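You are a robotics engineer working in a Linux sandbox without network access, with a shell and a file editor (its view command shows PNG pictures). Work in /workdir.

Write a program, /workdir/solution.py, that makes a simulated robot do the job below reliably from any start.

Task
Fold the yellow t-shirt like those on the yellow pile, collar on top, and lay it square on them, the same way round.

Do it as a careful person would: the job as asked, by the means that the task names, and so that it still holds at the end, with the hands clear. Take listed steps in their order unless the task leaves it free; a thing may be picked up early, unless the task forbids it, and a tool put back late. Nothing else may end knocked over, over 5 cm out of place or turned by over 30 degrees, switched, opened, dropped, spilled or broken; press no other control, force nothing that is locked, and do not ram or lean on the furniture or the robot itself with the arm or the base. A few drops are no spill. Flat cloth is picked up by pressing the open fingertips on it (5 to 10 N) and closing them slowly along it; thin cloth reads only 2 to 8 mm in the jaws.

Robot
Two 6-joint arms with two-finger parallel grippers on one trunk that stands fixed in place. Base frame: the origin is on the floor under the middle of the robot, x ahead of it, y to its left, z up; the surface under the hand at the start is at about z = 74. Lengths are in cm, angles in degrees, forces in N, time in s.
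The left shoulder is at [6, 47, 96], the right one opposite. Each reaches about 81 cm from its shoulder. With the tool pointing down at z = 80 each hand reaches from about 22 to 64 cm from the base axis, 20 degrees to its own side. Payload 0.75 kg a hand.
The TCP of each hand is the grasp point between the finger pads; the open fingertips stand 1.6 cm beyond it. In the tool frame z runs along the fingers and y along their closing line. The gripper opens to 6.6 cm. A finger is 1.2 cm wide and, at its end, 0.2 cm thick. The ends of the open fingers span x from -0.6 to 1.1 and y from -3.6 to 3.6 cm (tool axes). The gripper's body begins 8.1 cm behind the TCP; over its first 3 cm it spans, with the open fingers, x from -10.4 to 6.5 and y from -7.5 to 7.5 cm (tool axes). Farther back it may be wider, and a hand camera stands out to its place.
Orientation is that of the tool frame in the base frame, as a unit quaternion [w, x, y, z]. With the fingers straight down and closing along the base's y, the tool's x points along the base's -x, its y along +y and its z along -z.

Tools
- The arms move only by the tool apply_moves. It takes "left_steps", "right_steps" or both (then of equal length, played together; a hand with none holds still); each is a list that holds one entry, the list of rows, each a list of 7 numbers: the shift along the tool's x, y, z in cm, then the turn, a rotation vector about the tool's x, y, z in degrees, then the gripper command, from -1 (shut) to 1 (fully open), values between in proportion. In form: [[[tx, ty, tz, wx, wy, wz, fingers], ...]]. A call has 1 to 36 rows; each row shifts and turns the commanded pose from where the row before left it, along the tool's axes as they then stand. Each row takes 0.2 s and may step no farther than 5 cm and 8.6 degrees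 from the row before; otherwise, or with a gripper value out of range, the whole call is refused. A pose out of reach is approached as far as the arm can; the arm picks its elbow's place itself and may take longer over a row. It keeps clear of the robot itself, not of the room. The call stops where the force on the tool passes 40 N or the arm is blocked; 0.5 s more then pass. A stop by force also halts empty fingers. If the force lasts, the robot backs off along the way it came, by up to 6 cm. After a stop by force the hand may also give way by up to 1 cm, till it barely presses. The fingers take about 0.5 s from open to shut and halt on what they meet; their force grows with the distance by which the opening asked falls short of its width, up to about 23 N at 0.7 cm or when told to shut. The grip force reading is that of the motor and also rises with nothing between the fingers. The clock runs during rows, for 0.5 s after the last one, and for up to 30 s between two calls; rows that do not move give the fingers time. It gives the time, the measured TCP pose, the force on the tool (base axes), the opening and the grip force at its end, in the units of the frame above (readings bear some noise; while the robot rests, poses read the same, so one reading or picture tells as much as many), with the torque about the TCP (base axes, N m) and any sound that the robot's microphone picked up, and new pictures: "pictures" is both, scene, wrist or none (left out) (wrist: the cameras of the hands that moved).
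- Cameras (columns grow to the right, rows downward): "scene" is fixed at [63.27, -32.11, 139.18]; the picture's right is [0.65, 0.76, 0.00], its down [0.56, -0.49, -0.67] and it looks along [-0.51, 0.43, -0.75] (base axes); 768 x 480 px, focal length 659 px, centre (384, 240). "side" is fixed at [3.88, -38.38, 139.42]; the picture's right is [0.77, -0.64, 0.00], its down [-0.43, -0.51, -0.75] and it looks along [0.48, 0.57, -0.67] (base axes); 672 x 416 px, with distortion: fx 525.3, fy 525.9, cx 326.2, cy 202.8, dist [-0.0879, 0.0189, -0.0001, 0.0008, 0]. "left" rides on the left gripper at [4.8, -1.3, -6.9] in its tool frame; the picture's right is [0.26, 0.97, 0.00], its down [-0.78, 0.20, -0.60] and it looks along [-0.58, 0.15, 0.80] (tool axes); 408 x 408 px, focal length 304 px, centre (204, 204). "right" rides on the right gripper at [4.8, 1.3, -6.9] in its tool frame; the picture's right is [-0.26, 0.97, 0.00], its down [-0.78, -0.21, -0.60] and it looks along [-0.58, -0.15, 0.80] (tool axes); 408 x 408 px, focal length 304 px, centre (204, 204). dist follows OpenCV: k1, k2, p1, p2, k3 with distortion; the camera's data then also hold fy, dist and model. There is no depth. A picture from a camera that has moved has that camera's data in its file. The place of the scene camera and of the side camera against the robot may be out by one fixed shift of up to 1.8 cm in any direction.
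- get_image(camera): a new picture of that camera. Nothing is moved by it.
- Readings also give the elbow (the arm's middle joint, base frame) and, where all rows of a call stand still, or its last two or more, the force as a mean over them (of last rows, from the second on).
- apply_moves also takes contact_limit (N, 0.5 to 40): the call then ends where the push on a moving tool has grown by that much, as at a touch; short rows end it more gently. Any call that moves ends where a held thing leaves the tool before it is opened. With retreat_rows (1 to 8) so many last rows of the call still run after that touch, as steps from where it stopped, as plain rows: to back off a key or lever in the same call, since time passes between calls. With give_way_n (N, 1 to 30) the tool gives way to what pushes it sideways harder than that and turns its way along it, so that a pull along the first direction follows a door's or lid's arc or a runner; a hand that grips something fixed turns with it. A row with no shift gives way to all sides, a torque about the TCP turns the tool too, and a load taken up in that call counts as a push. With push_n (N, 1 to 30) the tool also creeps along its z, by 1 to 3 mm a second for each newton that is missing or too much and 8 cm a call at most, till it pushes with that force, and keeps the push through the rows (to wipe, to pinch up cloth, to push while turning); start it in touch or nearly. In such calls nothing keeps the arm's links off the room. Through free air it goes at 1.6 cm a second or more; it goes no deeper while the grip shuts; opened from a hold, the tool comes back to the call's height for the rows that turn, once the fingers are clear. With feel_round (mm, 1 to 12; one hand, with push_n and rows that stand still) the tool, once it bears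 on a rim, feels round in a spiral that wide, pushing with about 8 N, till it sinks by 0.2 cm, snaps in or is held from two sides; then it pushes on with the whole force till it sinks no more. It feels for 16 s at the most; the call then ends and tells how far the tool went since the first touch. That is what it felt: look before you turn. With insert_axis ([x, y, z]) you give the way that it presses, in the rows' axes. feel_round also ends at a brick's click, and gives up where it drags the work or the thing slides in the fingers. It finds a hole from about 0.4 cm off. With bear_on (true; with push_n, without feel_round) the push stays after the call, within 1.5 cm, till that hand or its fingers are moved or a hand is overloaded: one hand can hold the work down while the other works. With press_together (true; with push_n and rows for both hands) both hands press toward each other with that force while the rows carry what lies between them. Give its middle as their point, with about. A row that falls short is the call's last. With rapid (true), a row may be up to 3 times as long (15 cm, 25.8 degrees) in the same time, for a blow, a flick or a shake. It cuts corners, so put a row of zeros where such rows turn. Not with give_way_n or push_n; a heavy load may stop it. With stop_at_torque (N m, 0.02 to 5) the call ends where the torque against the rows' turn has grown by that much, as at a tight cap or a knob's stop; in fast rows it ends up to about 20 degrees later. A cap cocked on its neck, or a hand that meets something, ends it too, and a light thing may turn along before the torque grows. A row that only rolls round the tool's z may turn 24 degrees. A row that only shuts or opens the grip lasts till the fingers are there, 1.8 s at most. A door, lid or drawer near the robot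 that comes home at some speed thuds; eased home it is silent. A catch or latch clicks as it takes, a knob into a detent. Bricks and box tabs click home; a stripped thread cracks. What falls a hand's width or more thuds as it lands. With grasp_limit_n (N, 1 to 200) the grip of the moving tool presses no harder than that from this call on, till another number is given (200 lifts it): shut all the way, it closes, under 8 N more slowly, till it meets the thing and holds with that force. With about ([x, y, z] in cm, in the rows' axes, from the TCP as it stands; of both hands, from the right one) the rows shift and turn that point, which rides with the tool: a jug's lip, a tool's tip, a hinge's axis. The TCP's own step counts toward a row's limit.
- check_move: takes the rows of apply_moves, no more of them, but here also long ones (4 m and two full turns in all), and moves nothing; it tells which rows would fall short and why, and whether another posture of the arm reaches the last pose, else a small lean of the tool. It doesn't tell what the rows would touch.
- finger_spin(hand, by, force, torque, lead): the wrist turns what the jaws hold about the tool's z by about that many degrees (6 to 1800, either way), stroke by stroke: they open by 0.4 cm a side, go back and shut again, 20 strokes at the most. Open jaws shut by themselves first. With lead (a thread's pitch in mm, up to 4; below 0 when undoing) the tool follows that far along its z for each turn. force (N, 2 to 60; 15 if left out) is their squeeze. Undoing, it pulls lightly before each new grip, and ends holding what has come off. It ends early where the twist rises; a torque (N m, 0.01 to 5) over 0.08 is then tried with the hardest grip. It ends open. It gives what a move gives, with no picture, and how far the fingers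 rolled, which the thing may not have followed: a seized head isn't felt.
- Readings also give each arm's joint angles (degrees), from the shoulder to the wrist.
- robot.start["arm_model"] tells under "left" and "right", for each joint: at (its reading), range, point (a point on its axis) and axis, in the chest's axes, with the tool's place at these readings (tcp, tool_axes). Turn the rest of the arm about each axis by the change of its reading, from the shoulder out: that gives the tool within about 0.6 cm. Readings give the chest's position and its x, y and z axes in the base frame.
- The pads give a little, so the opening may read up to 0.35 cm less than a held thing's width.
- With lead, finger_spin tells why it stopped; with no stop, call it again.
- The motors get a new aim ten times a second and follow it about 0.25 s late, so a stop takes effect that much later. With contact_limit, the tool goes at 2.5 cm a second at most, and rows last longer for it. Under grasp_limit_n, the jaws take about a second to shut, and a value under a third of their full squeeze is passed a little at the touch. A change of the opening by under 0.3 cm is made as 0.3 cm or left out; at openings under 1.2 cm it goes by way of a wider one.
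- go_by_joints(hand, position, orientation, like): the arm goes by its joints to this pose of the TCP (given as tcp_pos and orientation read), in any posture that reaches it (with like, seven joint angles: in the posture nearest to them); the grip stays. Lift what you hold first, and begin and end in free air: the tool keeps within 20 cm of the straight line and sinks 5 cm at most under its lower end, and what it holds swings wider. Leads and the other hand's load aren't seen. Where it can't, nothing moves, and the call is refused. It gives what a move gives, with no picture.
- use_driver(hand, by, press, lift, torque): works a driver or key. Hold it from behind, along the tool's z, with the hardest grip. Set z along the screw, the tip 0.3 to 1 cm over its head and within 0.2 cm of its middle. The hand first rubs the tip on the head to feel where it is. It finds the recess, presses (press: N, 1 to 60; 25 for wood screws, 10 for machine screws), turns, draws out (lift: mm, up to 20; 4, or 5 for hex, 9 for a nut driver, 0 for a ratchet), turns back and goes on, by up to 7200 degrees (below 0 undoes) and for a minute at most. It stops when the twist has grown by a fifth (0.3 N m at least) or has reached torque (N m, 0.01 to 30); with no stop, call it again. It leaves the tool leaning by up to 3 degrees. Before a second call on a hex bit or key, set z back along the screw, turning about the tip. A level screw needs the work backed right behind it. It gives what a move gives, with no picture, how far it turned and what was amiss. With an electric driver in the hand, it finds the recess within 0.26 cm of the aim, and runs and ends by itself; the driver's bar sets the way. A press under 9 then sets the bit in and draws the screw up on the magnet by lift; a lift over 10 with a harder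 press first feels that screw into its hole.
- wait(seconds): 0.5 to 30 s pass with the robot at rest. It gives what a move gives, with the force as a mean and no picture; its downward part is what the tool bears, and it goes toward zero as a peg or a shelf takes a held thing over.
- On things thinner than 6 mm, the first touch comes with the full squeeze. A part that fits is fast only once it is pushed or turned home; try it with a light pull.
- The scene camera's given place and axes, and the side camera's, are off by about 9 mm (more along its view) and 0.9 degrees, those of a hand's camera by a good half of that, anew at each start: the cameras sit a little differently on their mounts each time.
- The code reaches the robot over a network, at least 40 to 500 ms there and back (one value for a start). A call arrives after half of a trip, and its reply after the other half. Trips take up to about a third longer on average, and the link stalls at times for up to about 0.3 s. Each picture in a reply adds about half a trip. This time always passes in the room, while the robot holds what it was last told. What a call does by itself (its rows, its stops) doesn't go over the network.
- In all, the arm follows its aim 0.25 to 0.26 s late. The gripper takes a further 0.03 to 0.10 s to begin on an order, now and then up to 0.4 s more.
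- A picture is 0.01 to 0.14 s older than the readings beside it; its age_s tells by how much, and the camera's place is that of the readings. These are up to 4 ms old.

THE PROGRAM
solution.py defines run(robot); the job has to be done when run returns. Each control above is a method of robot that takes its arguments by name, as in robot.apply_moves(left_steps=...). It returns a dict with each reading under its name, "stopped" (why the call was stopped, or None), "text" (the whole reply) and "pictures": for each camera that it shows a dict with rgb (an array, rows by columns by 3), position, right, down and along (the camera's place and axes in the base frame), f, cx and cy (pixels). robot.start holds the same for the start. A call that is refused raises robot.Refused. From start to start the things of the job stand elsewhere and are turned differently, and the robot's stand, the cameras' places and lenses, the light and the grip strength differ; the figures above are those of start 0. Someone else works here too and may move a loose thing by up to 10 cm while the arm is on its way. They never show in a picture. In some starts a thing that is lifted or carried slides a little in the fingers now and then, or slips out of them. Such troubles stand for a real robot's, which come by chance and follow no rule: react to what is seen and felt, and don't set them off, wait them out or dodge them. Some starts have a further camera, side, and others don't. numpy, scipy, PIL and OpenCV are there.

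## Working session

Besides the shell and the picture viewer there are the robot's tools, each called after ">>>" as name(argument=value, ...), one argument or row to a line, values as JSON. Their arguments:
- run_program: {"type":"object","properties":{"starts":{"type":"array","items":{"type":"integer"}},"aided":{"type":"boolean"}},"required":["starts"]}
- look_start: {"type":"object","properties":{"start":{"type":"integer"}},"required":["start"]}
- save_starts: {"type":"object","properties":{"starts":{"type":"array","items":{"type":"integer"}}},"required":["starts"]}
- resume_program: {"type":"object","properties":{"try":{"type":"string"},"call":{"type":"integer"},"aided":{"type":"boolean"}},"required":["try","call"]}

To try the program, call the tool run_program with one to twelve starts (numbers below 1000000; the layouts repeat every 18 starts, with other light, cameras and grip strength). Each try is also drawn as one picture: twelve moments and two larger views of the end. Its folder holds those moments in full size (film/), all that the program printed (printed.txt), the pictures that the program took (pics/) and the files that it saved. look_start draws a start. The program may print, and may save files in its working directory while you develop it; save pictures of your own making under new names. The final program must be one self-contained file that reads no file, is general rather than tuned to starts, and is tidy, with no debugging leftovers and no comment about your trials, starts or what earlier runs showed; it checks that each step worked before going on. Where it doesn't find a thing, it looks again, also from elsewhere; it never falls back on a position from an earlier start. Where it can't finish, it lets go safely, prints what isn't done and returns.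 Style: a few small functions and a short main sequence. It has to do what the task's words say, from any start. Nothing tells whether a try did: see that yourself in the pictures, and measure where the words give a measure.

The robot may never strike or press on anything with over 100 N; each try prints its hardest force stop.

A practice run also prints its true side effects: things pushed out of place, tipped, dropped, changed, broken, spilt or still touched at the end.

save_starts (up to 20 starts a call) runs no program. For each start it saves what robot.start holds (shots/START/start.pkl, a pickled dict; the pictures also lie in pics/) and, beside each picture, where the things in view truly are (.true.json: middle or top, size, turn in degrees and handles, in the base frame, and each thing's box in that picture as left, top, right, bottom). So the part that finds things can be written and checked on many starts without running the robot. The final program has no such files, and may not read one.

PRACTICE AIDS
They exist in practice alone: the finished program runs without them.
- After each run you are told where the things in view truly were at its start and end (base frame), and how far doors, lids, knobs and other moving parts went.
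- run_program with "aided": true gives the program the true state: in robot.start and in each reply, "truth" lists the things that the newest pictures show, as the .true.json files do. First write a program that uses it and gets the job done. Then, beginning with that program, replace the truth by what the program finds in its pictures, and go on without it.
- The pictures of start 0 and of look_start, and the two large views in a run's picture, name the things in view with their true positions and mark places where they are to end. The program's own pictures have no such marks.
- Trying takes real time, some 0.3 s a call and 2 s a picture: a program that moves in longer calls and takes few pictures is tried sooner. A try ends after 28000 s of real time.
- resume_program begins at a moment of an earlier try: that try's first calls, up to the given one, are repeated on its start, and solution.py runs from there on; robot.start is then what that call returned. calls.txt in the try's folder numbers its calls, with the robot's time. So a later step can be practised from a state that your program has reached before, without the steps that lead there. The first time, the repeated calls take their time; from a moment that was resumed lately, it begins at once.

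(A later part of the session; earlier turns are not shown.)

```bash
cd /workdir && cat dev/dbg.py | cut -c1-220 && cat dev/var.py && cat dev/mk.sh && ls runs dev
```

```text
# ================= DEBUG LAYER
import sys, pickle, traceback
np.set_printoptions(precision=1, suppress=True, linewidth=200)
KEYS={(63.3, -32.1, 139.2): 0, (65.6, -29.2, 135.3): 1, (60.6, -45.7, 122.9): 2, (59.2, 38.2, 129.1): 3, (1.4, -37.3, 138.0): 4, (1.8, 29.3, 142.8): 5, (70.2, 1.2, 140.8): 6, (3.6, 32.7, 144.5): 7, (65.9, 41.5, 122.8): 8
PILES={0:(37.2,-45.5,-57),1:(42.4,-41.2,-121),2:(34.1,-44,-75),3:(44.6,-45.1,-113),4:(57.6,-51.8,-117),5:(38.7,-43.3,-117),6:(50.4,-37.5,-76),7:(46,-45,-71),8:(39.8,-42.4,-120),9:(44.9,-42.2,-114),10:(37.8,-45.2,-109),11
def log(*a):
    with open('log.txt','a') as f: print(*a,file=f)
def joints(h,p):
    M=rotation(p).as_matrix(); w=p[:3]-21.6*M[:,2]-[6,47*SIDE[h],96]; d=np.linalg.norm(w); L1,L2=30.58,30.0
    az=np.arctan2(w[1],w[0]); e=np.array([np.cos(az),np.sin(az),0]); s=np.array([-e[1],e[0],0])
    el=np.arcsin(w[2]/d)+np.arccos(np.clip((L1*L1+d*d-L2*L2)/(2*L1*d),-1,1))
    f=w-L1*(np.cos(el)*e+[0,0,np.sin(el)]); f/=np.linalg.norm(f)
    a,b,c=Rot.from_matrix(np.stack([np.cross(s,f),s,f],1).T@M).as_euler('ZYZ',degrees=True)
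    return np.array([-SIDE[h]*np.degrees(az),78.7-np.degrees(el),d,-SIDE[h]*a,b,-SIDE[h]*c,w[0]+6])
class D: n=0; sheet=[]; truth=[]; views=None; calls=0
def caller():
    return '/'.join([f.name for f in traceback.extract_stack() if f.name not in('run','send','go','_send','caller','_run','<module>','follow','views_','main','<lambda>') and 'solution' in f.filename][-3:])
def _send(s,path,options,old=Arms.send):
    tag=caller(); err=''; D.calls+=1
    for h,ps in path.items():
        J=np.array([joints(h,p) for p in [s.aim[h]]+ps])
        if J[:,2].max()>59.8 or abs(J[:,5]).max()>168 or J[:,4].max()>122 or abs(np.diff(J[:,[3,5]],axis=0)).max()>25 or J[:,1].max()>69 or J[:,6].min()<21.5: log('LIMIT',tag,h,J.min(0),J.max(0))
    want={h:ps[-1] for h,ps in path.items()}
    try: old(s,path,options)
    except Trouble as e: err=str(e)[:170]; raise
    finally:
        D.truth=s.reply.get('truth') or D.truth
        for h in path: log(f"{D.calls:3d} {tag} t={s.reply['time_s']:.0f} {h[0]}",want[h],'off',(s.reading(h)-want[h])[:6],'F',np.array(s.reply[h+'_contact_force']),'w',s.width(h),err and 'ERR '+err)
        if options.get('pictures')=='both': log('SNAP',D.calls,[(t['neck'],t['own_corners']) if 'neck' in t else (t['centre'][:2],t['yaw']) for t in s.reply.get('truth',[]) if 'shirt' in t['name']])
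        if tag.endswith('shut_on') and want[h][GRIP]<-.9: log('PINCH',{h[0]:s.width(h) for h in path})
Arms.send=_send
def top(views,z=74.5,x=(14,86),y=(-64,34),k=5):
    G=np.arange(x[1],x[0],-1/k)[:,None]+1j*np.arange(y[1],y[0],-1/k)[None,:]; out=np.zeros(G.shape+(3,)); W=np.zeros(G.shape)+1e-9
    for v in views:
        p=v.pixel(G,z); c=v.camera()[0]; w=(sample(v.hidden,p)==0)/(abs(G-c[0]-1j*c[1])**2+50**2)**4*1e14
        im=v.picture['rgb'].astype('f'); im=im*190/np.median(im[...,0][v.yellow]) if v.yellow.any() else im
        out+=cv2.remap(im,p.real.astype('f'),p.imag.astype('f'),cv2.INTER_CUBIC)*w[...,None]; W+=w
    im=np.clip(out/W[...,None],0,255).astype(np.uint8)
    for a in range(20,90,10):
        for b in range(-60,40,10): cv2.circle(im,(int((y[1]-b)*k),int((x[1]-a)*k)),1,(0,0,255),-1)
    return im
def views_(s,*names,old=Eyes.views,**k):
    V=old(s,*names,**k); D.views=V; D.n+=1
    cv2.imwrite(f'L{D.n:02d}.png',top(V,74.5 if 'pile' not in caller()[-5:] else 78.7)[:,:,::-1])
    t=[(t['centre'],t['yaw']) if 'yaw' in t else ('neck',t['neck'],'own',t['own_corners'],'cor',t['corners'],'top',t['top_z'],t['lies_open']) for t in D.truth if 'shirt' in t['name']]
    log(f'LOOK {D.n} call {D.calls}',caller(),t); return V
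Eyes.views=views_
def _pile(s,near,top=PILE_TOP,old=Eyes.pile):
    F=old(s,near,top); log('PILE',f'{F.origin:.1f} {angle(F.direction):.1f}'); return F
Eyes.pile=_pile
def _dpile(s,p,old=Eyes.docked_pile):
    F=old(s,p); log('PILE docked',f'{F.origin:.1f} {angle(F.direction):.1f}'); return F
Eyes.docked_pile=_dpile
def profile(shape,F):
    L=F.local(shape.cells); us=np.arange(3,43,5.5); s=[L.imag[abs(L.real-u)<.5] for u in us]
    log('PROF',f'{F.origin:.1f} {angle(F.direction):.1f} u {L.real.min():.1f} {L.real.max():.1f}','lo',np.array([a.min() if len(a) else 0 for a in s]),'hi',np.array([a.max() if len(a) else 0 for a in s]))
def wrap(name,fn):
    old=globals()[name]; globals()[name]=lambda *a,**k: fn(old,*a,**k)
def _fitted(s,points,outside,keep=lambda local:slice(None),old=Frame.fitted):
    F=old(s,points,outside,keep); log('FIT',caller(),f'{F.origin:.1f} {angle(F.direction):.1f} misfit {F.misfit:.2f} from {s.origin:.1f} {angle(s.direction):.1f}'); return F
Frame.fitted=_fitted
def _cloth(s,near,grips=(1,),old=Eyes.cloth):
    S=old(s,near,grips); F=enclosing(S.cells,-1j if np.ptp(S.cells.imag)>np.ptp(S.cells.real)-8 else -1); L=F.local(S.cells)
    profile(S,Frame(F.world(L.real.min()+1.5),F.direction)); return S
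Eyes.cloth=_cloth
def _strip(s,*a,old=Strip.__init__):
    old(s,*a); log('STRIP',f'{s.frame.origin:.1f} {angle(-s.frame.direction):.1f} L {s.length:.1f} w {s.width:.1f}')
Strip.__init__=_strip
def _push(old,arms,p,lean):
    log('PUSH',p.hand[0],f'{p.start.origin:.1f} {angle(p.start.direction):.0f} > {p.end.origin:.1f} {angle(p.end.direction):.0f} chord {p.chord:.1f} off {p.offset:.1f} cost {p.cost(lambda p:0):.1f}'); old(arms,p,lean)
wrap('push_pile',_push)
def _hover(s,spots,old=Arms.hover):
    if 'turn' in caller(): log('TURN',{h[0]:p for h,p in spots.items()})
    old(s,spots)
Arms.hover=_hover
_run=run
def run(robot):
    k=KEYS.get(tuple(robot.start['pictures']['scene']['position'].round(1)),-1)
    v=VARIANTS.get(k,{}); globals().update(v); log('VARIANT',k,v)
    try: _run(robot)
    except Exception: log('CRASH',traceback.format_exc()[-600:])
VARIANTS={1:dict(),2:dict(PULL=0,HALF_PRESS=11),4:dict(PULL=0,DRAG_OPENING=0.3),5:dict(PULL=-0.3,TUCK_OPENING=0,DRAG_H=13),7:dict(PULL=0,HALF_PRESS=11,DRAG_OPENING=0.3,TUCK=8.5),
 8:dict(PULL=-0.3,TUCK_OPENING=0,HALF_PRESS=11,STRIP_SPOTS=(7+2j,37-2j),TURNED_X=66),9:dict(PULL=0,DRAG_OPENING=-0.2,TUCK_OPENING=-0.2,SLIDE_Z=73.5),11:dict(TUCK=9.5,HALF_PRESS=9,SLIDE_Z=73.5),12:dict(PULL=0,INSET=2.5,STRIP_SPOTS=(11+0j,36-1j),TURNED_X=70),
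 13:dict(PULL=-0.3,INSET=1.3,HALF_PRESS=9),15:dict(PULL=0,TUCK_OPENING=0,TUCK_END=0,PULL2=0),16:dict(PULL=0,TUCK_OPENING=0,HALF_PRESS=14,PULL2=0,DRAG_H=13)}
cd /workdir; cat dev/main.py dev/dbg.py dev/var.py > solution.py
dev:
base.py
crop.py
dbg.py
dry.sh
dry2.py
e1.py
e2.py
e3.py
e4.py
e5.py
e6.py
e7.py
e8.py
ed.py
fake.py
fin.py
kin.py
lib.py
lib0.py
lib1.py
m.py
m0.png
m1.png
m2.png
main.py
main_015.py
main_018.py
main_019.py
mk.sh
mont.py
o.png
off.py
ortho.py
pick.py
probe.py
pushes.py
score.py
see.py
sheet.py
touch.py
v.png
var.py
w.png
z.png

runs:
002_start1
003_start15
004_start14
004_start15
004_start8
004_start9
005_start1
005_start10
005_start12
005_start13
005_start14
005_start15
005_start2
005_start7
005_start8
005_start9
006_start6
007_start14
007_start15
007_start2
007_start5
007_start7
007_start8
007_start9
008_start1
008_start14
008_start15
008_start2
008_start5
008_start7
008_start8
008_start9
009_start1
009_start12
009_start14
009_start2
009_start3
009_start4
009_start7
009_start8
010_start12
010_start8
011_start0
011_start10
011_start13
011_start14
011_start2
011_start3
011_start6
011_start7
012_start0
012_start12
012_start13
012_start14
012_start2
012_start3
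012_start7
012_start8
013_start0
013_start10
013_start12
013_start13
013_start14
013_start2
013_start7
013_start8
014_start0
014_start10
014_start12
014_start13
014_start14
014_start16
014_start2
014_start6
014_start7
014_start8
015_start0
015_start10
015_start12
015_start13
015_start14
015_start16
015_start2
015_start6
015_start7
015_start8
016_start6
018_start18
018_start19
018_start20
018_start21
018_start24
018_start25
018_start26
018_start28
018_start31
018_start32
019_start1
019_start11
019_start12
019_start13
019_start15
019_start16
019_start2
019_start4
019_start5
019_start7
019_start8
019_start9
020_start12
020_start16
020_start2
020_start7
020_start9
```

```bash
cd /workdir && sed -n 340,430p dev/main.py; cat dev/dry2.py; cat dev/pick.py; cat dev/score.py; cat dev/pushes.py; cat dev/off.py
```

```text
        frame.misfit = np.percentile(abs(outside(local[keep(local)])), 80)
        return frame


class Pattern:
    """The flat shirt in its own frame: from the middle of the neck, real toward the hem."""

    def __init__(self, shape):
        def lopsided(x):
            axis = Frame(shape.middle + 1j * unit(x[0]) * x[1], unit(x[0]))
            return shape.outside(axis.world(axis.local(shape.edge).conj()))

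        turn = min(range(0, 180, 3), key=lambda a: abs(lopsided((a, 0))).mean())
        turn, shift = least_squares(lopsided, (turn, 0.1), diff_step=1e-3, loss="cauchy", f_scale=0.5).x
        axis = Frame(shape.middle + 1j * unit(turn) * shift, unit(turn))
        local = axis.local(shape.cells)
        if local.real[abs(local.imag).argmax()] > 0:
            axis, local = Frame(axis.origin, -axis.direction), -local
        top = local.real[abs(local.imag) < 1].min()
        self.shape, self.frame = shape, Frame(axis.world(top), axis.direction)
        self.length = local.real[abs(local.imag) < 5].max() - top
        self.shoulder = local.real[abs(abs(local.imag) - PILE_WIDTH / 2) < 0.5].min() - top
        self.half_span = abs(local.imag).max()

    def outside(self, local):
        return np.minimum(*(self.shape.outside(self.frame.world(p)) for p in (local, local.conj())))


def box(length, width):
    def outside(local):
        return np.maximum(abs(local.real) - length / 2, abs(local.imag) - width / 2)
    return outside


def enclosing(cells, toward):
    """The frame in the middle of the least rectangle round a shape, along the side nearest to a direction."""
    (x, y), _, turn = cv2.minAreaRect(np.c_[cells.real, cells.imag].astype(np.float32))
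    return Frame(x + 1j * y, max((unit(turn + 90 * k) for k in range(4)), key=lambda d: (d / toward).real))


class Eyes:
    """Looks through the hands' cameras from fixed poses, where their errors stay the same."""

    def __init__(self, arms):
        self.arms = arms
        self.errors = {name: np.zeros(6) for name in LOOK}

    def views(self, *names, grips=(1,)):
        """The fingers hide part of each picture, and another part when they are shut."""
        hands = {name: "left" if name == "left" else "right" for name in names}
        self.arms.rise(hands.values())
        self.latest = []
        for grip in grips:
            self.arms.go({hand: [change(np.array(LOOK[name], float), grip=grip)] for name, hand in hands.items()},
                         hold=3, pictures="wrist")
            self.latest += [View(self.arms.reply["pictures"][hand], self.errors[name]) for name, hand in hands.items()]
        return self.latest

    def first_look(self):
        views = self.views("pile") + self.views("left", "right")
        self.fit = calibrate(views)
        self.errors = dict(zip(("pile", "left", "right"), (view.error for view in views)))
        self.arms.askew = {hand: self.errors[hand][3:] for hand in HANDS}
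        return Pattern(max(shapes(views[1:], [TABLE + 0.3]), key=lambda shape: shape.area))

    def cloth(self, near, grips=(1,)):
        found = shapes(self.views("left", "right", grips=grips), [TABLE + 0.6])
        return min(found, key=lambda shape: shape.outside(np.array([near]))[0])

    def pile(self, near, top=PILE_TOP):
        views = self.views("left", "right") if near.imag > -27 else self.views("pile")
        shape = min(shapes(views, [TABLE + 1, top - 0.3]), key=lambda shape: abs(shape.middle - near))
        return enclosing(shape.cells, 1)

    def docked_pile(self, pile):
        """The pile by its sides and its folded end alone, for the shirt lies close to its collar."""
        shape = min(shapes(self.views("left", "right", grips=(-1, 1)), [TABLE + 1, PILE_TOP - 0.3]), key=lambda s: s.outside(np.array([pile.origin]))[0])
        for _ in range(3):
            local = pile.local(shape.cells)
            cells = shape.cells[local.real < local.real.min() + 17]
            pile = enclosing(cells, pile.direction)
            pile.origin = pile.world(pile.local(cells).real.min() + 10.9)
        return pile


# ---------------------------------------------------------------- the steps

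def slide(arms, ways, z):
    """Press the fingertips on the cloth and slide it along the hands' ways."""
    ways = {hand: [arms.trued(hand, change(p, z=z)) for p in way] for hand, way in ways.items()}
    arms.hover({hand: change(way[0], z=TABLE + 0.5) for hand, way in ways.items()})
# motion-only dry run: fake eyes, noisy pushes
import sys,os,importlib.util,numpy as np,time
sys.path.insert(0,'/workdir/dev'); from fake import Fake; import ortho as O
sp=importlib.util.spec_from_file_location('s','/workdir/solution.py'); m=importlib.util.module_from_spec(sp); sp.loader.exec_module(m)
os.chdir('/workdir'); T={s:[t for t in O.truth(s) if 'neck' in t][0] for s in range(18)}; os.chdir('/tmp'); os.system('rm -f log.txt')
F=m.Frame; rng=np.random.default_rng(0)
def rect(F,l,w): return m.Shape(m.contours(m.box(l,w)(F.local(m.GRID))<0,10)[0],np.ones(m.GRID.shape,bool))
m.Arms.width=lambda s,h:2
class W: pass
class Eyes:
    def __init__(s,A): s.A=A
    def look(s): s.A.rise(); s.A.go({h:[np.array(m.LOOK[h],float)] for h in m.HANDS})
    def first_look(s):
        s.look(); p=W(); p.frame=F(W.N,m.unit(3)); p.length=43.5; p.shoulder=.6; p.outside=None; W.k=0; return p
    def cloth(s,near,grips=0):
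        s.look(); W.k+=1
        W.S=rect(*{3:(F(43+1j*near.imag,1j),44,18),4:(F(m.TURNED_X-22+0j,1),44,18),5:(F(m.NECK_X-22+0j,1),44,18),6:(F(m.NECK_X-17.5+0j,1),32,18)}.get(W.k,(F(45+0j,1),44,18))); return W.S
    def pile(s,near,top=0): s.look(); return W.P
    docked_pile=pile; latest=None
m.Eyes=Eyes; m.shapes=lambda *a:[W.S]; F.fitted=lambda s,*a:s
pp=m.push_pile
def push(A,p,lean):
    pp(A,p,lean); L=abs(p.chord); W.P=F(p.end.origin+(rng.normal()+1j*rng.normal())*(.3+.02*L)-.35j*p.chord.imag*p.at(.5)[2],p.end.direction*m.unit(rng.normal()*(1+.08*L)))
    m.log('==>',f'{W.P.origin:.0f}/{m.angle(W.P.direction):.0f}(c{p.cost(lambda p:0):.0f})'.replace('+0j','').replace('j',''))
m.push_pile=push
base=dict(m.__dict__)
for s in map(int,sys.argv[1:]):
    m.__dict__.update(base); m.__dict__.update(m.VARIANTS.get(s,{})); s%=18
    W.N=T[s]['neck'][0]+1j*T[s]['neck'][1]; x,y,a=m.PILES[s]; W.P=F(x+1j*y,m.unit(a+90)); m.log('==',s,x,y,a+90); t=time.time()
    try: m._run(Fake(s))
    except m.Trouble as e: m.log('LIMIT trouble',e)
    m.log('==>','%.0fs'%(time.time()-t))
os.system("grep -E 'LIMIT|==' log.txt | cut -c1-150 | tr '\\n' '|' | sed 's/|==>/ /g; s/|==/\\n==/g; s/|LIMIT/\\nLIMIT/g'")
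# pick.py run starts tag[,tag] : ortho looks chosen by stage. tags: spin f1 f2 turn shove tuck dock laid end
import sys,glob,re,cv2,numpy as np
run,starts,tags=sys.argv[1],sys.argv[2].split(','),sys.argv[3].split(','); W=int(sys.argv[4]) if len(sys.argv)>4 else 1900
BOX=dict(spin=(18,73,-26,28),f1=(28,74,-24,28),f2=(30,58,-24,27),turn=(20,74,-16,16),shove=(30,82,-14,14),tuck=(38,82,-14,14),dock=(18,82,-15,15),laid=(16,48,-16,16))
ims=[]
for s in starts:
    d=f'/workdir/runs/{run}_start{s}'; L=open(d+'/log.txt').read().split('\n'); looks=[]; laid=None
    for l in L:
        m=re.match(r'LOOK (\d+) call \d+ (\S+)',l)
        if m: looks.append((int(m[1]),m[2]))
        if 'drag_onto' in l and laid is None: laid=len(looks)
    cl=[n for n,t in looks if 'cloth' in t]
    for t in tags:
        try:
            n={'dock':lambda:looks[laid-1][0],'laid':lambda:looks[laid][0],'end':lambda:looks[-1][0]}.get(t,lambda:cl[['spin','f1','f2','turn','shove','tuck'].index(t)])()
        except Exception: continue
        im=cv2.imread(f'{d}/L{n:02d}.png')
        if t=='end':
            p=complex(re.findall(r'PILE \D*([\d.]+[+-][\d.]+j)',' '.join(L))[-1]); b=(p.real-17,p.real+17,p.imag-17,p.imag+17)
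        else: b=BOX[t]
        o=cv2.warpAffine(im,np.array([[1,0,-(34-b[3])*5],[0,1,-(86-b[1])*5]],float),(int((b[3]-b[2])*5),int((b[1]-b[0])*5)))
        if t in('laid','end'): o=cv2.resize(o,None,fx=1.4,fy=1.4,interpolation=cv2.INTER_CUBIC)
        cv2.putText(o,f'{s} {t}',(2,12),0,.45,(0,0,200),1); ims.append(o)
H=max(i.shape[0] for i in ims); rows=[[]]
for i in ims:
    if sum(j.shape[1] for j in rows[-1])+i.shape[1]>W: rows.append([])
    rows[-1].append(np.pad(i,((0,H-i.shape[0]),(0,0),(0,0))))
rows=[np.hstack(r) for r in rows]; w=max(r.shape[1] for r in rows)
cv2.imwrite('/tmp/a.png',np.vstack([np.pad(r,((0,0),(0,w-r.shape[1]),(0,0))) for r in rows]))
# score.py run starts : packet in the frame of the top pile shirt, when laid and at the end
import sys,re,numpy as np
for s in sys.argv[2].split(','):
    L=open(f'/workdir/runs/{sys.argv[1]}_start{s}/log.txt').read().split('\n'); T=B=None; rows=[]; after=False; pin=[]; dock=None
    for l in L:
        if l.startswith('PINCH'): pin.append('/'.join(re.findall(r'[\d.]+',l)))
        if 'drag_onto' in l and not after: after=True; dock=T
        if l.startswith('LOOK'):
            t=eval(l[l.index('['):]); n=None
            for e in t:
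                if e[0]=='neck': n=e
                elif e[0][2]>76: T=(complex(*e[0][:2]),e[1]+90)
                else: B=(complex(*e[0][:2]),e[1]+90)
            if after and n:
                f=lambda p:(complex(*p[:2])-T[0])/np.exp(1j*np.radians(T[1]))
                rows.append(f'neck {f(n[1]):.1f} z{n[1][2]} hem {f(n[3][0]):.1f} {f(n[3][1]):.1f} slv {f(n[3][2]):.0f} {f(n[3][3]):.0f} top {n[7]} open {n[8]} T {T[0]:.1f},{T[1]:.0f}'.replace('j',''))
    print(s,' '.join(pin[2:]),'dock',dock and f'{dock[0]:.1f},{dock[1]:.0f}')
    for r in rows[:1]+rows[1:][-1:]: print('   ',r)
import sys,re,numpy as np
for s in sys.argv[2].split(','):
    L=open(f'/workdir/runs/{sys.argv[1]}_start{s}/log.txt').read().split('\n'); o=[]
    for i,l in enumerate(L):
        if l.startswith('PUSH'):
            w=l.split(); tr=''; pl=''
            for k in L[i+1:]:
                if k.startswith('PUSH'): break
                if k.startswith('LOOK') and not tr: tr=' '.join(f'{float(a):.1f},{float(b):.1f},{float(c)+90:.0f}'+('T' if float(z)>76 else 'B') for a,b,z,c in re.findall(r'\(\[([\d.-]+), ([\d.-]+), ([\d.]+)\], ([\d.-]+)\)',k))
                if k.startswith('PILE') and not pl: pl=' '.join(k.split()[-2:])
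            o.append(f'  {w[1]} {w[2]} {w[3]} >{w[5]} {w[6]} ch {w[8]} | {tr} | seen {pl}'.replace('j',''))
    print(s); print('\n'.join(o))
import sys,json,glob,re,cv2,numpy as np,importlib.util,os
sp=importlib.util.spec_from_file_location('s','/workdir/solution.py'); m=importlib.util.module_from_spec(sp); sp.loader.exec_module(m)
def pic(f):
    d=json.load(open(f[:-4]+'.json')); d={k:(np.array(v) if isinstance(v,list) else v) for k,v in d.items()}; d['rgb']=cv2.imread(f)[:,:,::-1].copy(); return d
def looks(run):
    "list of {name:picture} for wrist looks"
    out={}
    for f in sorted(glob.glob(f'/workdir/runs/{run}/pics/*_left.png')+glob.glob(f'/workdir/runs/{run}/pics/*_right.png'),key=os.path.basename):
        n=int(os.path.basename(f)[:3]); p=pic(f)
        if n==0: continue
        name='left' if f.endswith('left.png') else ('pile' if p['position'][1]<-38 else 'right')
        out.setdefault(n,{})[name]=p
    return list(out.values())
def calib(run):
    L=looks(run); P={**L[0],**L[1]}; V=[m.View(P[k],np.zeros(6)) for k in('pile','left','right')]; fit=m.calibrate(V)
    E=dict(zip(('pile','left','right'),[v.error for v in V])); return [V]+[[m.View(p,E[k]) for k,p in l.items()] for l in L[2:]],fit
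```

```bash
cd /workdir && cat /tmp/k3.py; cat dev/ed.py; grep -n PILES dev/dbg.py | head -1 | cut -c1-500; python3 dev/pick.py 019 1,2,5,13,16,7 f2,turn,shove,tuck,dock,laid,end 1700
```

```text
import pickle,numpy as np
np.set_printoptions(precision=1,suppress=True,linewidth=200)
R=pickle.load(open('/tmp/k2.pkl','rb'))
for (s,h),out in R.items():
    out=[o for o in out if o['res']<.08]
    Jr=np.vstack([o['A'].T for o in out]); w=np.concatenate([o['x'][3:] for o in out])
    Jp=np.vstack([np.cross(np.radians(o['A']),o['tip']-o['P']).T for o in out]); p=np.concatenate([o['dtip'] for o in out])
    d=np.linalg.lstsq(np.vstack([Jr/.5,Jp/.4,np.eye(6)/5]),np.r_[w/.5,p/.4,np.zeros(6)],rcond=None)[0]
    e=np.linalg.lstsq(Jr[:,3:],w,rcond=None)[0]
    g=np.linalg.lstsq(np.vstack([Jr/.5,np.eye(6)/5]),np.r_[w/.5,np.zeros(6)],rcond=None)[0]
    c=w.reshape(-1,3)-w.reshape(-1,3).mean(0)
    print(s,h[0],len(out),'full',d,'rot %.2f pos %.2f'%(np.std(Jr@d-w),np.std(Jp@d-p)),'| rot only',g,'%.2f'%np.std(Jr@g-w),'| wrist',e,'%.2f'%np.std(Jr[:,3:]@e-w),'| const %.2f, pos rms %.2f'%(c.std(),np.sqrt((p**2).mean())))
"helpers for editing dev/main.py: each change is written at once"
P='/workdir/dev/main.py'
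def rep(a,b,p=P):
    s=open(p).read()
    if s.count(a)!=1: print('FAILED',s.count(a),a[:70]); return
    open(p,'w').write(s.replace(a,b))
def span(a,b,new,p=P):
    s=open(p).read(); i=s.index('\n'+a)+1; j=s.index('\n'+b,i)+1 if b else len(s)
    open(p,'w').write(s[:i]+new+s[j:])
7:PILES={0:(37.2,-45.5,-57),1:(42.4,-41.2,-121),2:(34.1,-44,-75),3:(44.6,-45.1,-113),4:(57.6,-51.8,-117),5:(38.7,-43.3,-117),6:(50.4,-37.5,-76),7:(46,-45,-71),8:(39.8,-42.4,-120),9:(44.9,-42.2,-114),10:(37.8,-45.2,-109),11:(58.3,-47.7,-89),12:(41.6,-41.2,-82),13:(35.8,-37.7,-58),14:(37.1,-38.7,-88),15:(51.7,-41.6,-113),16:(39,-47.8,-103),17:(36.3,-45,-118)}
```

View /tmp/a.png

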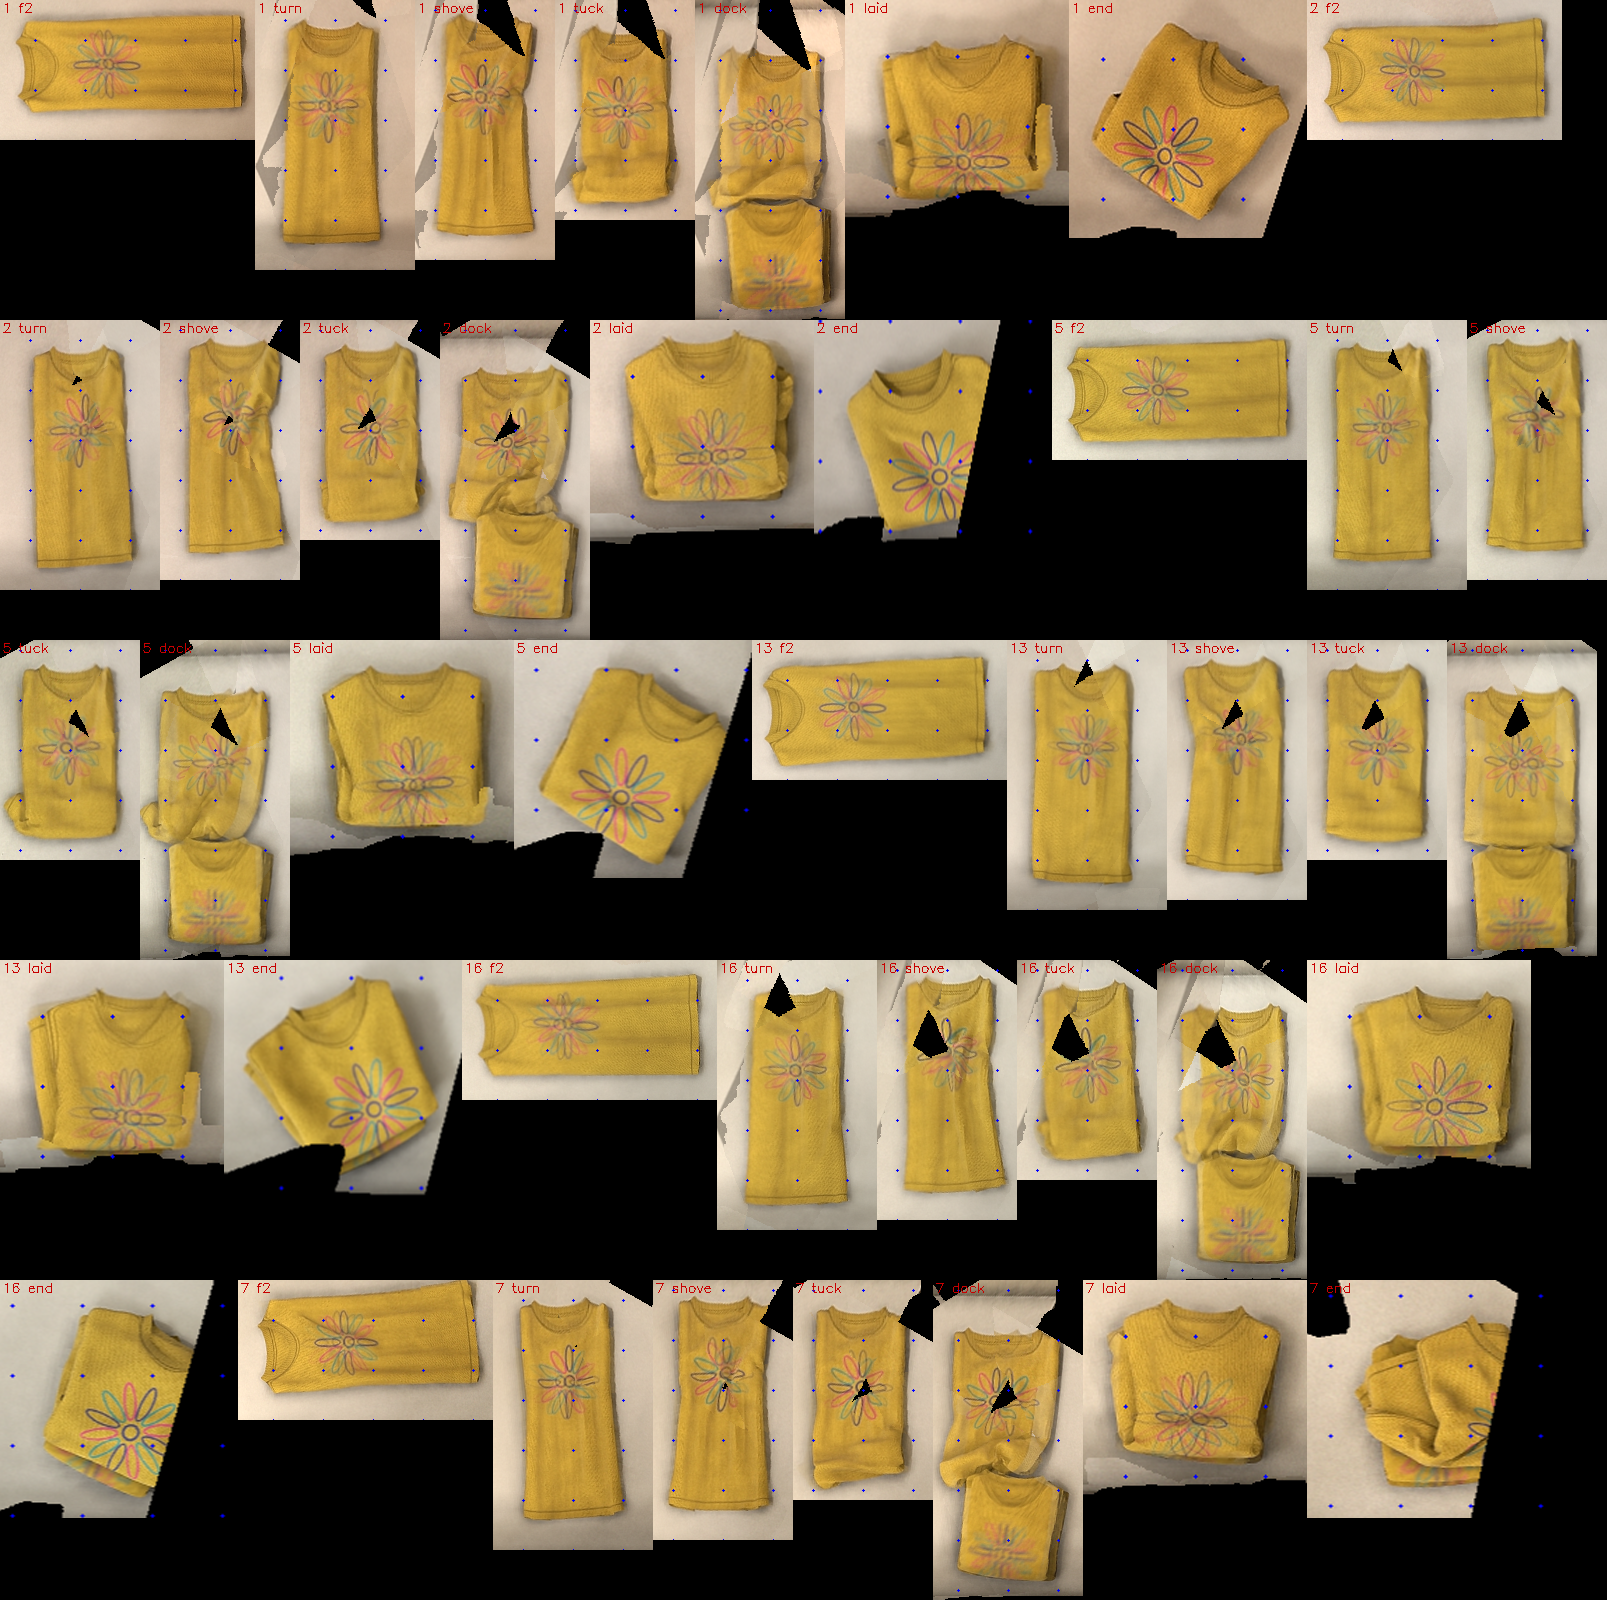

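View /workdir/start0/pics/000_scene.png

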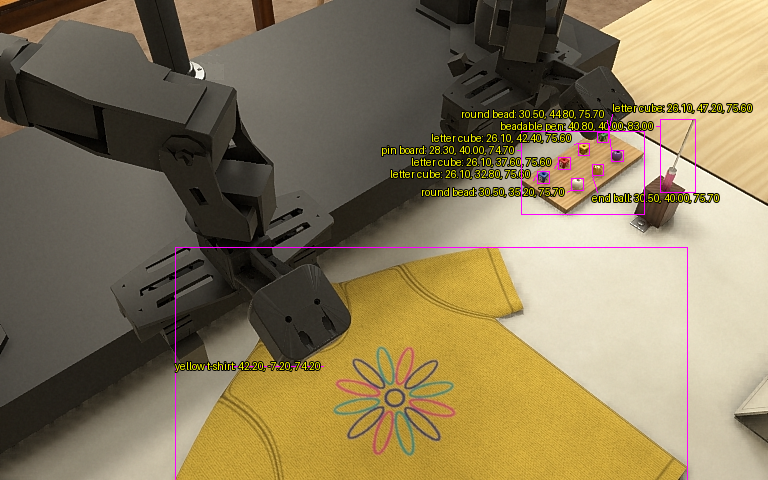

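```bash
cd /workdir && python3 dev/pushes.py 019 1,2,4,5,7,13,15,16; python3 dev/score.py 019 1,2,4,5,7,13,15,16 | cut -c1-170
```

```text
1
  r 42.4-42.0 -31 >30.1-37.7 -8 ch 13.0-0.0 | 30.3,-35.1,-21T 30.7,-35.9,-25B | seen 30.7-36.5 -19.2
  r 30.7-36.5 -19 >31.6-18.5 13 ch 18.0-0.0 | 30.7,-19.0,18T 31.9,-19.2,14B | seen 30.5-19.9 15.6
  r 30.5-19.9 16 >31.7-0.6 1 ch 18.9-4.0 | 31.1,-1.2,2T | seen 31.2-1.6 2.1
  l 31.2-1.6 2 >32.5-13.6 10 ch 12.0+0.0 | 32.0,-13.7,6T 33.1,-12.0,6B | seen 32.0-14.7 7.1
  r 32.0-14.7 7 >35.2-29.9 16 ch 15.5+0.0 | 35.2,-30.9,14T | seen 35.8-31.5 14.3
  r 35.8-31.5 14 >35.5-44.5 -17 ch 13.0+0.0 | 35.9,-45.1,-10T 37.3,-44.7,-10B | seen 36.2-46.8 -7.8
  r 36.2-46.8 -8 >40.3-29.3 -19 ch 18.0-0.0 | 39.8,-30.3,-19T | seen 40.6-29.8 -20.2
  r 40.6-29.8 -20 >47.3-32.7 -25 ch 7.3-0.1 | 47.1,-33.0,-22T | seen 48.0-32.4 -22.8
  r 48.0-32.4 -23 >42.4-42.0 -31 ch 11.1-0.7 | 40.8,-41.5,-36T 41.6,-40.6,-34B | seen 41.4-42.2 -37.2
2
  r 33.6-44.4 17 >31.7-34.0 4 ch 10.5-0.0 | 33.0,-34.0,0T 32.8,-34.9,0B | seen 32.2-34.4 -0.0
  r 32.2-34.4 -0 >31.7-0.4 0 ch 33.9+0.5 | 34.3,-1.2,-5T | seen 33.5-1.6 -1.3
  l 33.5-1.6 -1 >33.2-13.6 -1 ch 12.0+0.0 | 33.6,-12.9,-10T 33.9,-12.4,-6B | seen 33.3-14.1 -3.7
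  r 33.3-14.1 -4 >32.3-29.6 -4 ch 15.5+0.0 | 31.3,-31.1,-16T 31.7,-30.2,-11B | seen 31.4-31.9 -5.0
  r 31.4-31.9 -5 >33.6-44.4 17 ch 12.6+0.9 | 32.8,-46.4,4T 32.9,-44.1,9B | seen 33.1-46.2 15.8
4
  r 56.9-51.8 -26 >55.1-57.0 -12 ch 5.5+0.0 |  | seen 57.3-54.1 -14.0
  r 57.3-54.1 -14 >54.2-33.8 31 ch 20.5-0.0 |  | seen 53.6-34.5 37.6
  r 53.6-34.5 38 >38.4-17.4 43 ch 22.9+0.4 | 38.2,-17.1,47T 38.1,-18.5,45B | seen 48.7-5.3 28.9
  r 48.7-5.3 29 >39.7+0.0 10 ch 8.0+6.7 | 38.2,-17.1,47T 38.1,-18.5,45B | seen 38.7-17.0 47.3
  r 38.7-17.0 47 >31.7-0.7 0 ch 17.8-0.2 | 30.3,-0.3,-3T | seen 29.3-0.7 -2.0
  l 29.3-0.7 -2 >30.7-12.6 16 ch 12.0+0.0 | 31.8,-12.8,14T 31.1,-11.8,14B | seen 32.4-13.9 18.4
  r 32.4-13.9 18 >42.3-34.7 32 ch 23.0+0.0 | 42.6,-34.6,29T | seen 42.7-35.4 32.6
  r 42.7-35.4 33 >46.8-48.8 -7 ch 14.0+1.1 | 46.4,-48.9,-12T | seen 46.2-48.4 -9.5
  r 46.2-48.4 -9 >56.9-51.8 -26 ch 11.2+0.0 |  | seen 56.9-51.2 -12.7
  r 56.9-51.2 -13 >56.1-54.1 -18 ch 3.0+0.0 |  | seen 56.6-53.7 -16.3
  r 56.6-53.7 -16 >56.9-51.8 -26 ch 1.9+0.4 |  | seen 57.2-51.5 -21.4
5
  r 38.8-43.6 -27 >41.3-30.8 5 ch 13.0-0.0 | 41.1,-30.5,3T | seen 41.1-30.8 -0.0
  r 41.1-30.8 -0 >36.7-16.9 32 ch 14.5+0.4 | 36.6,-16.6,30T 37.0,-17.8,25B | seen 36.7-17.2 27.8
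  r 36.7-17.2 28 >31.7+0.4 0 ch 18.3+0.6 | 32.4,0.2,-2T | seen 32.1-0.5 -0.0
  l 32.1-0.5 -0 >32.5-12.5 4 ch 12.0+0.0 | 33.0,-11.8,0T 33.3,-11.3,0B | seen 33.6-13.2 1.7
  r 33.6-13.2 2 >36.5-28.5 20 ch 15.5+0.0 | 36.0,-28.4,18T | seen 36.9-29.3 20.6
  r 36.9-29.3 21 >38.8-43.6 -27 ch 14.2+2.6 | 36.5,-41.8,-36T 36.7,-41.1,-35B | seen 36.8-43.2 -33.0
  r 36.8-43.2 -33 >42.3-31.5 -17 ch 13.0-0.0 | 40.2,-30.0,-11T | seen 41.0-30.7 -11.1
  r 41.0-30.7 -11 >38.8-43.6 -27 ch 12.9+2.1 | 37.1,-42.3,-31T 37.9,-42.0,-29B | seen 37.2-43.9 -31.4
7
  r 45.6-44.5 19 >38.2-28.1 30 ch 18.0-0.0 | 38.9,-28.1,23T | seen 38.6-28.1 23.2
  r 38.6-28.1 23 >34.5-18.4 23 ch 10.5-0.0 | 35.7,-18.5,17T 36.0,-19.2,17B | seen 35.7-18.4 17.5
  r 35.7-18.4 17 >34.6-15.6 25 ch 3.0-0.0 | 35.2,-15.7,19T 35.5,-16.4,20B | seen 35.4-15.5 20.1
  r 35.4-15.5 20 >31.7+1.4 -1 ch 17.3+0.8 | 33.1,-0.4,-9T | seen 33.3-0.3 -6.3
  l 33.3-0.3 -6 >33.8-12.3 11 ch 12.0+0.0 | 33.5,-12.7,5T 33.9,-11.4,6B | seen 33.9-12.2 8.1
  r 33.9-12.2 8 >38.5-26.9 27 ch 15.5+0.0 | 36.4,-29.9,12T 36.5,-28.4,12B | seen 36.8-29.3 22.2
  r 36.8-29.3 22 >45.6-44.5 19 ch 17.4+2.9 | 43.7,-46.9,3T 43.8,-45.5,3B | seen 44.5-42.3 -11.3
  r 44.5-42.3 -11 >45.4-34.4 -2 ch 8.0-0.0 | 45.3,-32.9,3T | seen 45.9-33.6 2.8
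  r 45.9-33.6 3 >45.6-44.5 19 ch 10.7-2.3 | 42.7,-46.2,3T 42.8,-45.4,5B | seen 42.7-45.7 7.5
  r 42.7-45.7 7 >41.8-29.5 10 ch 16.1-1.5 | 41.5,-28.9,4T | seen 42.0-30.4 7.5
  r 42.0-30.4 7 >45.6-44.5 19 ch 14.5+0.3 | 43.4,-46.6,2T 43.8,-45.8,4B | seen 43.5-44.0 -2.4
  r 43.5-44.0 -2 >43.3-34.3 6 ch 9.8-0.2 | 43.2,-33.1,6T | seen 43.4-35.5 14.0
  r 43.4-35.5 14 >45.6-44.5 19 ch 9.2-0.4 | 44.7,-45.9,3T 45.0,-45.2,4B | seen 45.2-43.7 -11.9
13
  r 35.7-38.0 32 >31.3-25.8 8 ch 13.0-0.0 | 31.5,-25.5,9T 31.6,-25.7,8B | seen 31.4-25.6 8.7
  r 31.4-25.6 9 >31.7+0.4 0 ch 25.8-2.3 | 30.6,0.0,0T | seen 30.7-0.1 1.8
  l 30.7-0.1 2 >31.1-12.0 3 ch 12.0+0.0 | 30.6,-11.1,-3T 30.9,-10.7,-1B | seen 31.8-12.2 -0.0
  r 31.8-12.2 -0 >33.0-27.7 9 ch 15.5+0.0 | 31.6,-27.7,4T | seen 33.9-28.1 8.4
  r 33.9-28.1 8 >35.7-38.0 32 ch 9.9-1.6 | 34.1,-38.8,28T 33.9,-38.4,28B | seen 35.5-38.9 26.6
15
  r 51.4-40.3 -22 >34.1-35.2 -11 ch 18.0+0.0 | 33.6,-35.5,-20T 34.5,-36.2,-23B | seen 34.1-35.3 -20.4
  r 34.1-35.3 -20 >34.2-15.1 19 ch 20.2+0.2 | 32.8,-16.0,23T 34.2,-16.2,21B | seen 32.9-16.2 23.0
  r 32.9-16.2 23 >31.7+2.7 -3 ch 18.9-2.2 | 31.3,2.5,-1T | seen 31.4+2.0 -0.0
  l 31.4+2.0 -0 >33.3-9.9 18 ch 12.0+0.0 | 32.9,-9.6,15T 34.3,-8.6,14B | seen 34.6-10.4 17.5
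  r 34.6-10.4 18 >39.2-25.2 18 ch 15.5+0.0 | 38.2,-25.0,16T 39.4,-23.7,16B | seen 39.9-25.8 19.7
  r 39.9-25.8 20 >41.3-37.5 -9 ch 11.8+0.3 | 39.0,-36.8,-18T 40.4,-36.7,-17B | seen 40.1-37.6 -13.3
  r 40.1-37.6 -13 >51.4-40.3 -22 ch 11.6+0.8 |  | seen 50.1-38.9 -15.9
  r 50.1-38.9 -16 >50.3-43.1 -22 ch 3.9+1.6 |  | seen 50.2-41.9 -23.2
16
  r 38.8-46.5 -14 >37.3-26.1 23 ch 20.5-0.0 | 37.8,-26.0,22T 38.0,-26.9,20B | seen 37.4-26.4 23.0
  r 37.4-26.4 23 >31.7-1.8 2 ch 25.3+0.3 | 33.1,-2.4,-1T | seen 32.4-2.9 -0.0
  l 32.4-2.9 -0 >32.8-14.9 3 ch 12.0+0.0 | 30.7,-14.0,-7T 32.6,-13.5,-3B | seen 31.4-14.4 -5.7
  r 31.4-14.4 -6 >34.6-32.1 27 ch 18.0+0.0 | 34.2,-32.5,21T 35.6,-31.3,25B | seen 35.0-32.2 21.0
  r 35.0-32.2 21 >38.8-46.5 -14 ch 14.5+3.0 | 34.9,-45.2,-27T 36.8,-45.0,-22B | seen 35.9-45.1 -18.0
  r 35.9-45.1 -18 >41.4-31.2 -5 ch 14.7-2.7 | 38.8,-30.1,-9T 41.0,-32.7,-7B | seen 39.7-30.1 -8.7
  r 39.7-30.1 -9 >38.8-46.5 -14 ch 16.2+2.4 | 35.8,-45.6,-27T 38.8,-45.8,-20B | seen 36.6-45.3 -17.9
1 0.54/0.62 0.56/0.56 dock 30.7-19.0j,18
    neck 9.4-1.5 z79.0 hem 7.9+5.2 4.2-5.1 slv 3+4 6-2 top 82.1 open 0.29 T 31.1-1.2,2
    neck 9.2-2.2 z78.9 hem 8.3+4.6 4.1-5.5 slv 3+3 6-3 top 82.1 open 0.29 T 40.8-41.5,-36
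2 0.31 0.42/0.69 0.3/0.22 dock 33.0-34.0j,0
    neck 11.1+1.9 z78.3 hem 7.1+9.3 6.0-9.2 slv 4+3 5-0 top 82.1 open 0.33 T 34.3-1.2,-5
    neck 11.0+2.2 z78.3 hem 7.1+9.2 6.4-9.4 slv 4+3 4-0 top 82.0 open 0.33 T 32.8-46.4,4
4 0.31 0.43/0.46 0.5/0.41 dock 38.2-17.1j,47
    neck 10.7-1.0 z78.5 hem 10.0+6.6 6.2-5.7 slv 4+1 6+2 top 82.2 open 0.31 T 30.3-0.3,-3
    neck 20.2-6.2 z78.4 hem 22.4+1.5 14.6-9.0 slv 15-2 17-1 top 81.7 open 0.31 T 46.4-48.9,-12
5 0.69/0.65 0.29/0.32 dock 36.6-16.6j,30
    neck 10.9-0.6 z78.3 hem 8.6+8.6 8.6-6.2 slv 4+2 7-1 top 82.0 open 0.32 T 32.4+0.2,-2
    neck 10.6-2.9 z78.3 hem 8.9+6.4 8.0-8.4 slv 4+0 6-3 top 82.0 open 0.32 T 37.1-42.3,-31
7 3.31 1.15 0.0 0.25 0.71/0.55 0.57/0.32 dock 35.2-15.7j,19
    neck 10.4+0.5 z78.3 hem 7.6+10.5 7.1-2.4 slv 5+2 3+4 top 81.7 open 0.31 T 33.1-0.4,-9
    neck 10.6-10.3 z78.1 hem 3.5+12.4 7.5-10.6 slv 6-9 3-5 top 82.4 open 0.33 T 44.7-45.9,3
13 0.3/0.67 0.26/0.22 dock 31.5-25.5j,9
    neck 11.7-3.3 z78.9 hem 9.9+6.8 6.0-7.1 slv 6+1 7-1 top 81.8 open 0.32 T 30.6+0.0,0
    neck 11.5-4.0 z78.9 hem 9.8+6.2 5.8-7.7 slv 6+1 7-2 top 81.8 open 0.32 T 34.1-38.8,28
15 0.73/0.37 0.28/0.21 dock 31.3+2.5j,-1
    neck 12.3+0.0 z78.0 hem 5.7+2.3 10.0-9.5 slv 6+4 5-1 top 81.7 open 0.32 T 31.1+2.5,-1
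    neck 25.0-4.4 z77.5 hem 18.7-1.1 21.2-13.4 slv 19+1 18-4 top 81.7 open 0.31 T 39.0-36.8,-18
16 1.95/2.0 0.3/0.62 0.72/0.72 0.17/0.15 dock 33.1-2.4j,-1
    neck 12.1-1.3 z77.6 hem 9.4+9.8 6.5-3.1 slv 6+3 6+0 top 81.9 open 0.31 T 30.9-2.6,-4
    neck 12.3-2.7 z76.9 hem 9.8+8.8 6.7-4.2 slv 6+2 6-1 top 81.9 open 0.31 T 35.8-45.6,-27
```

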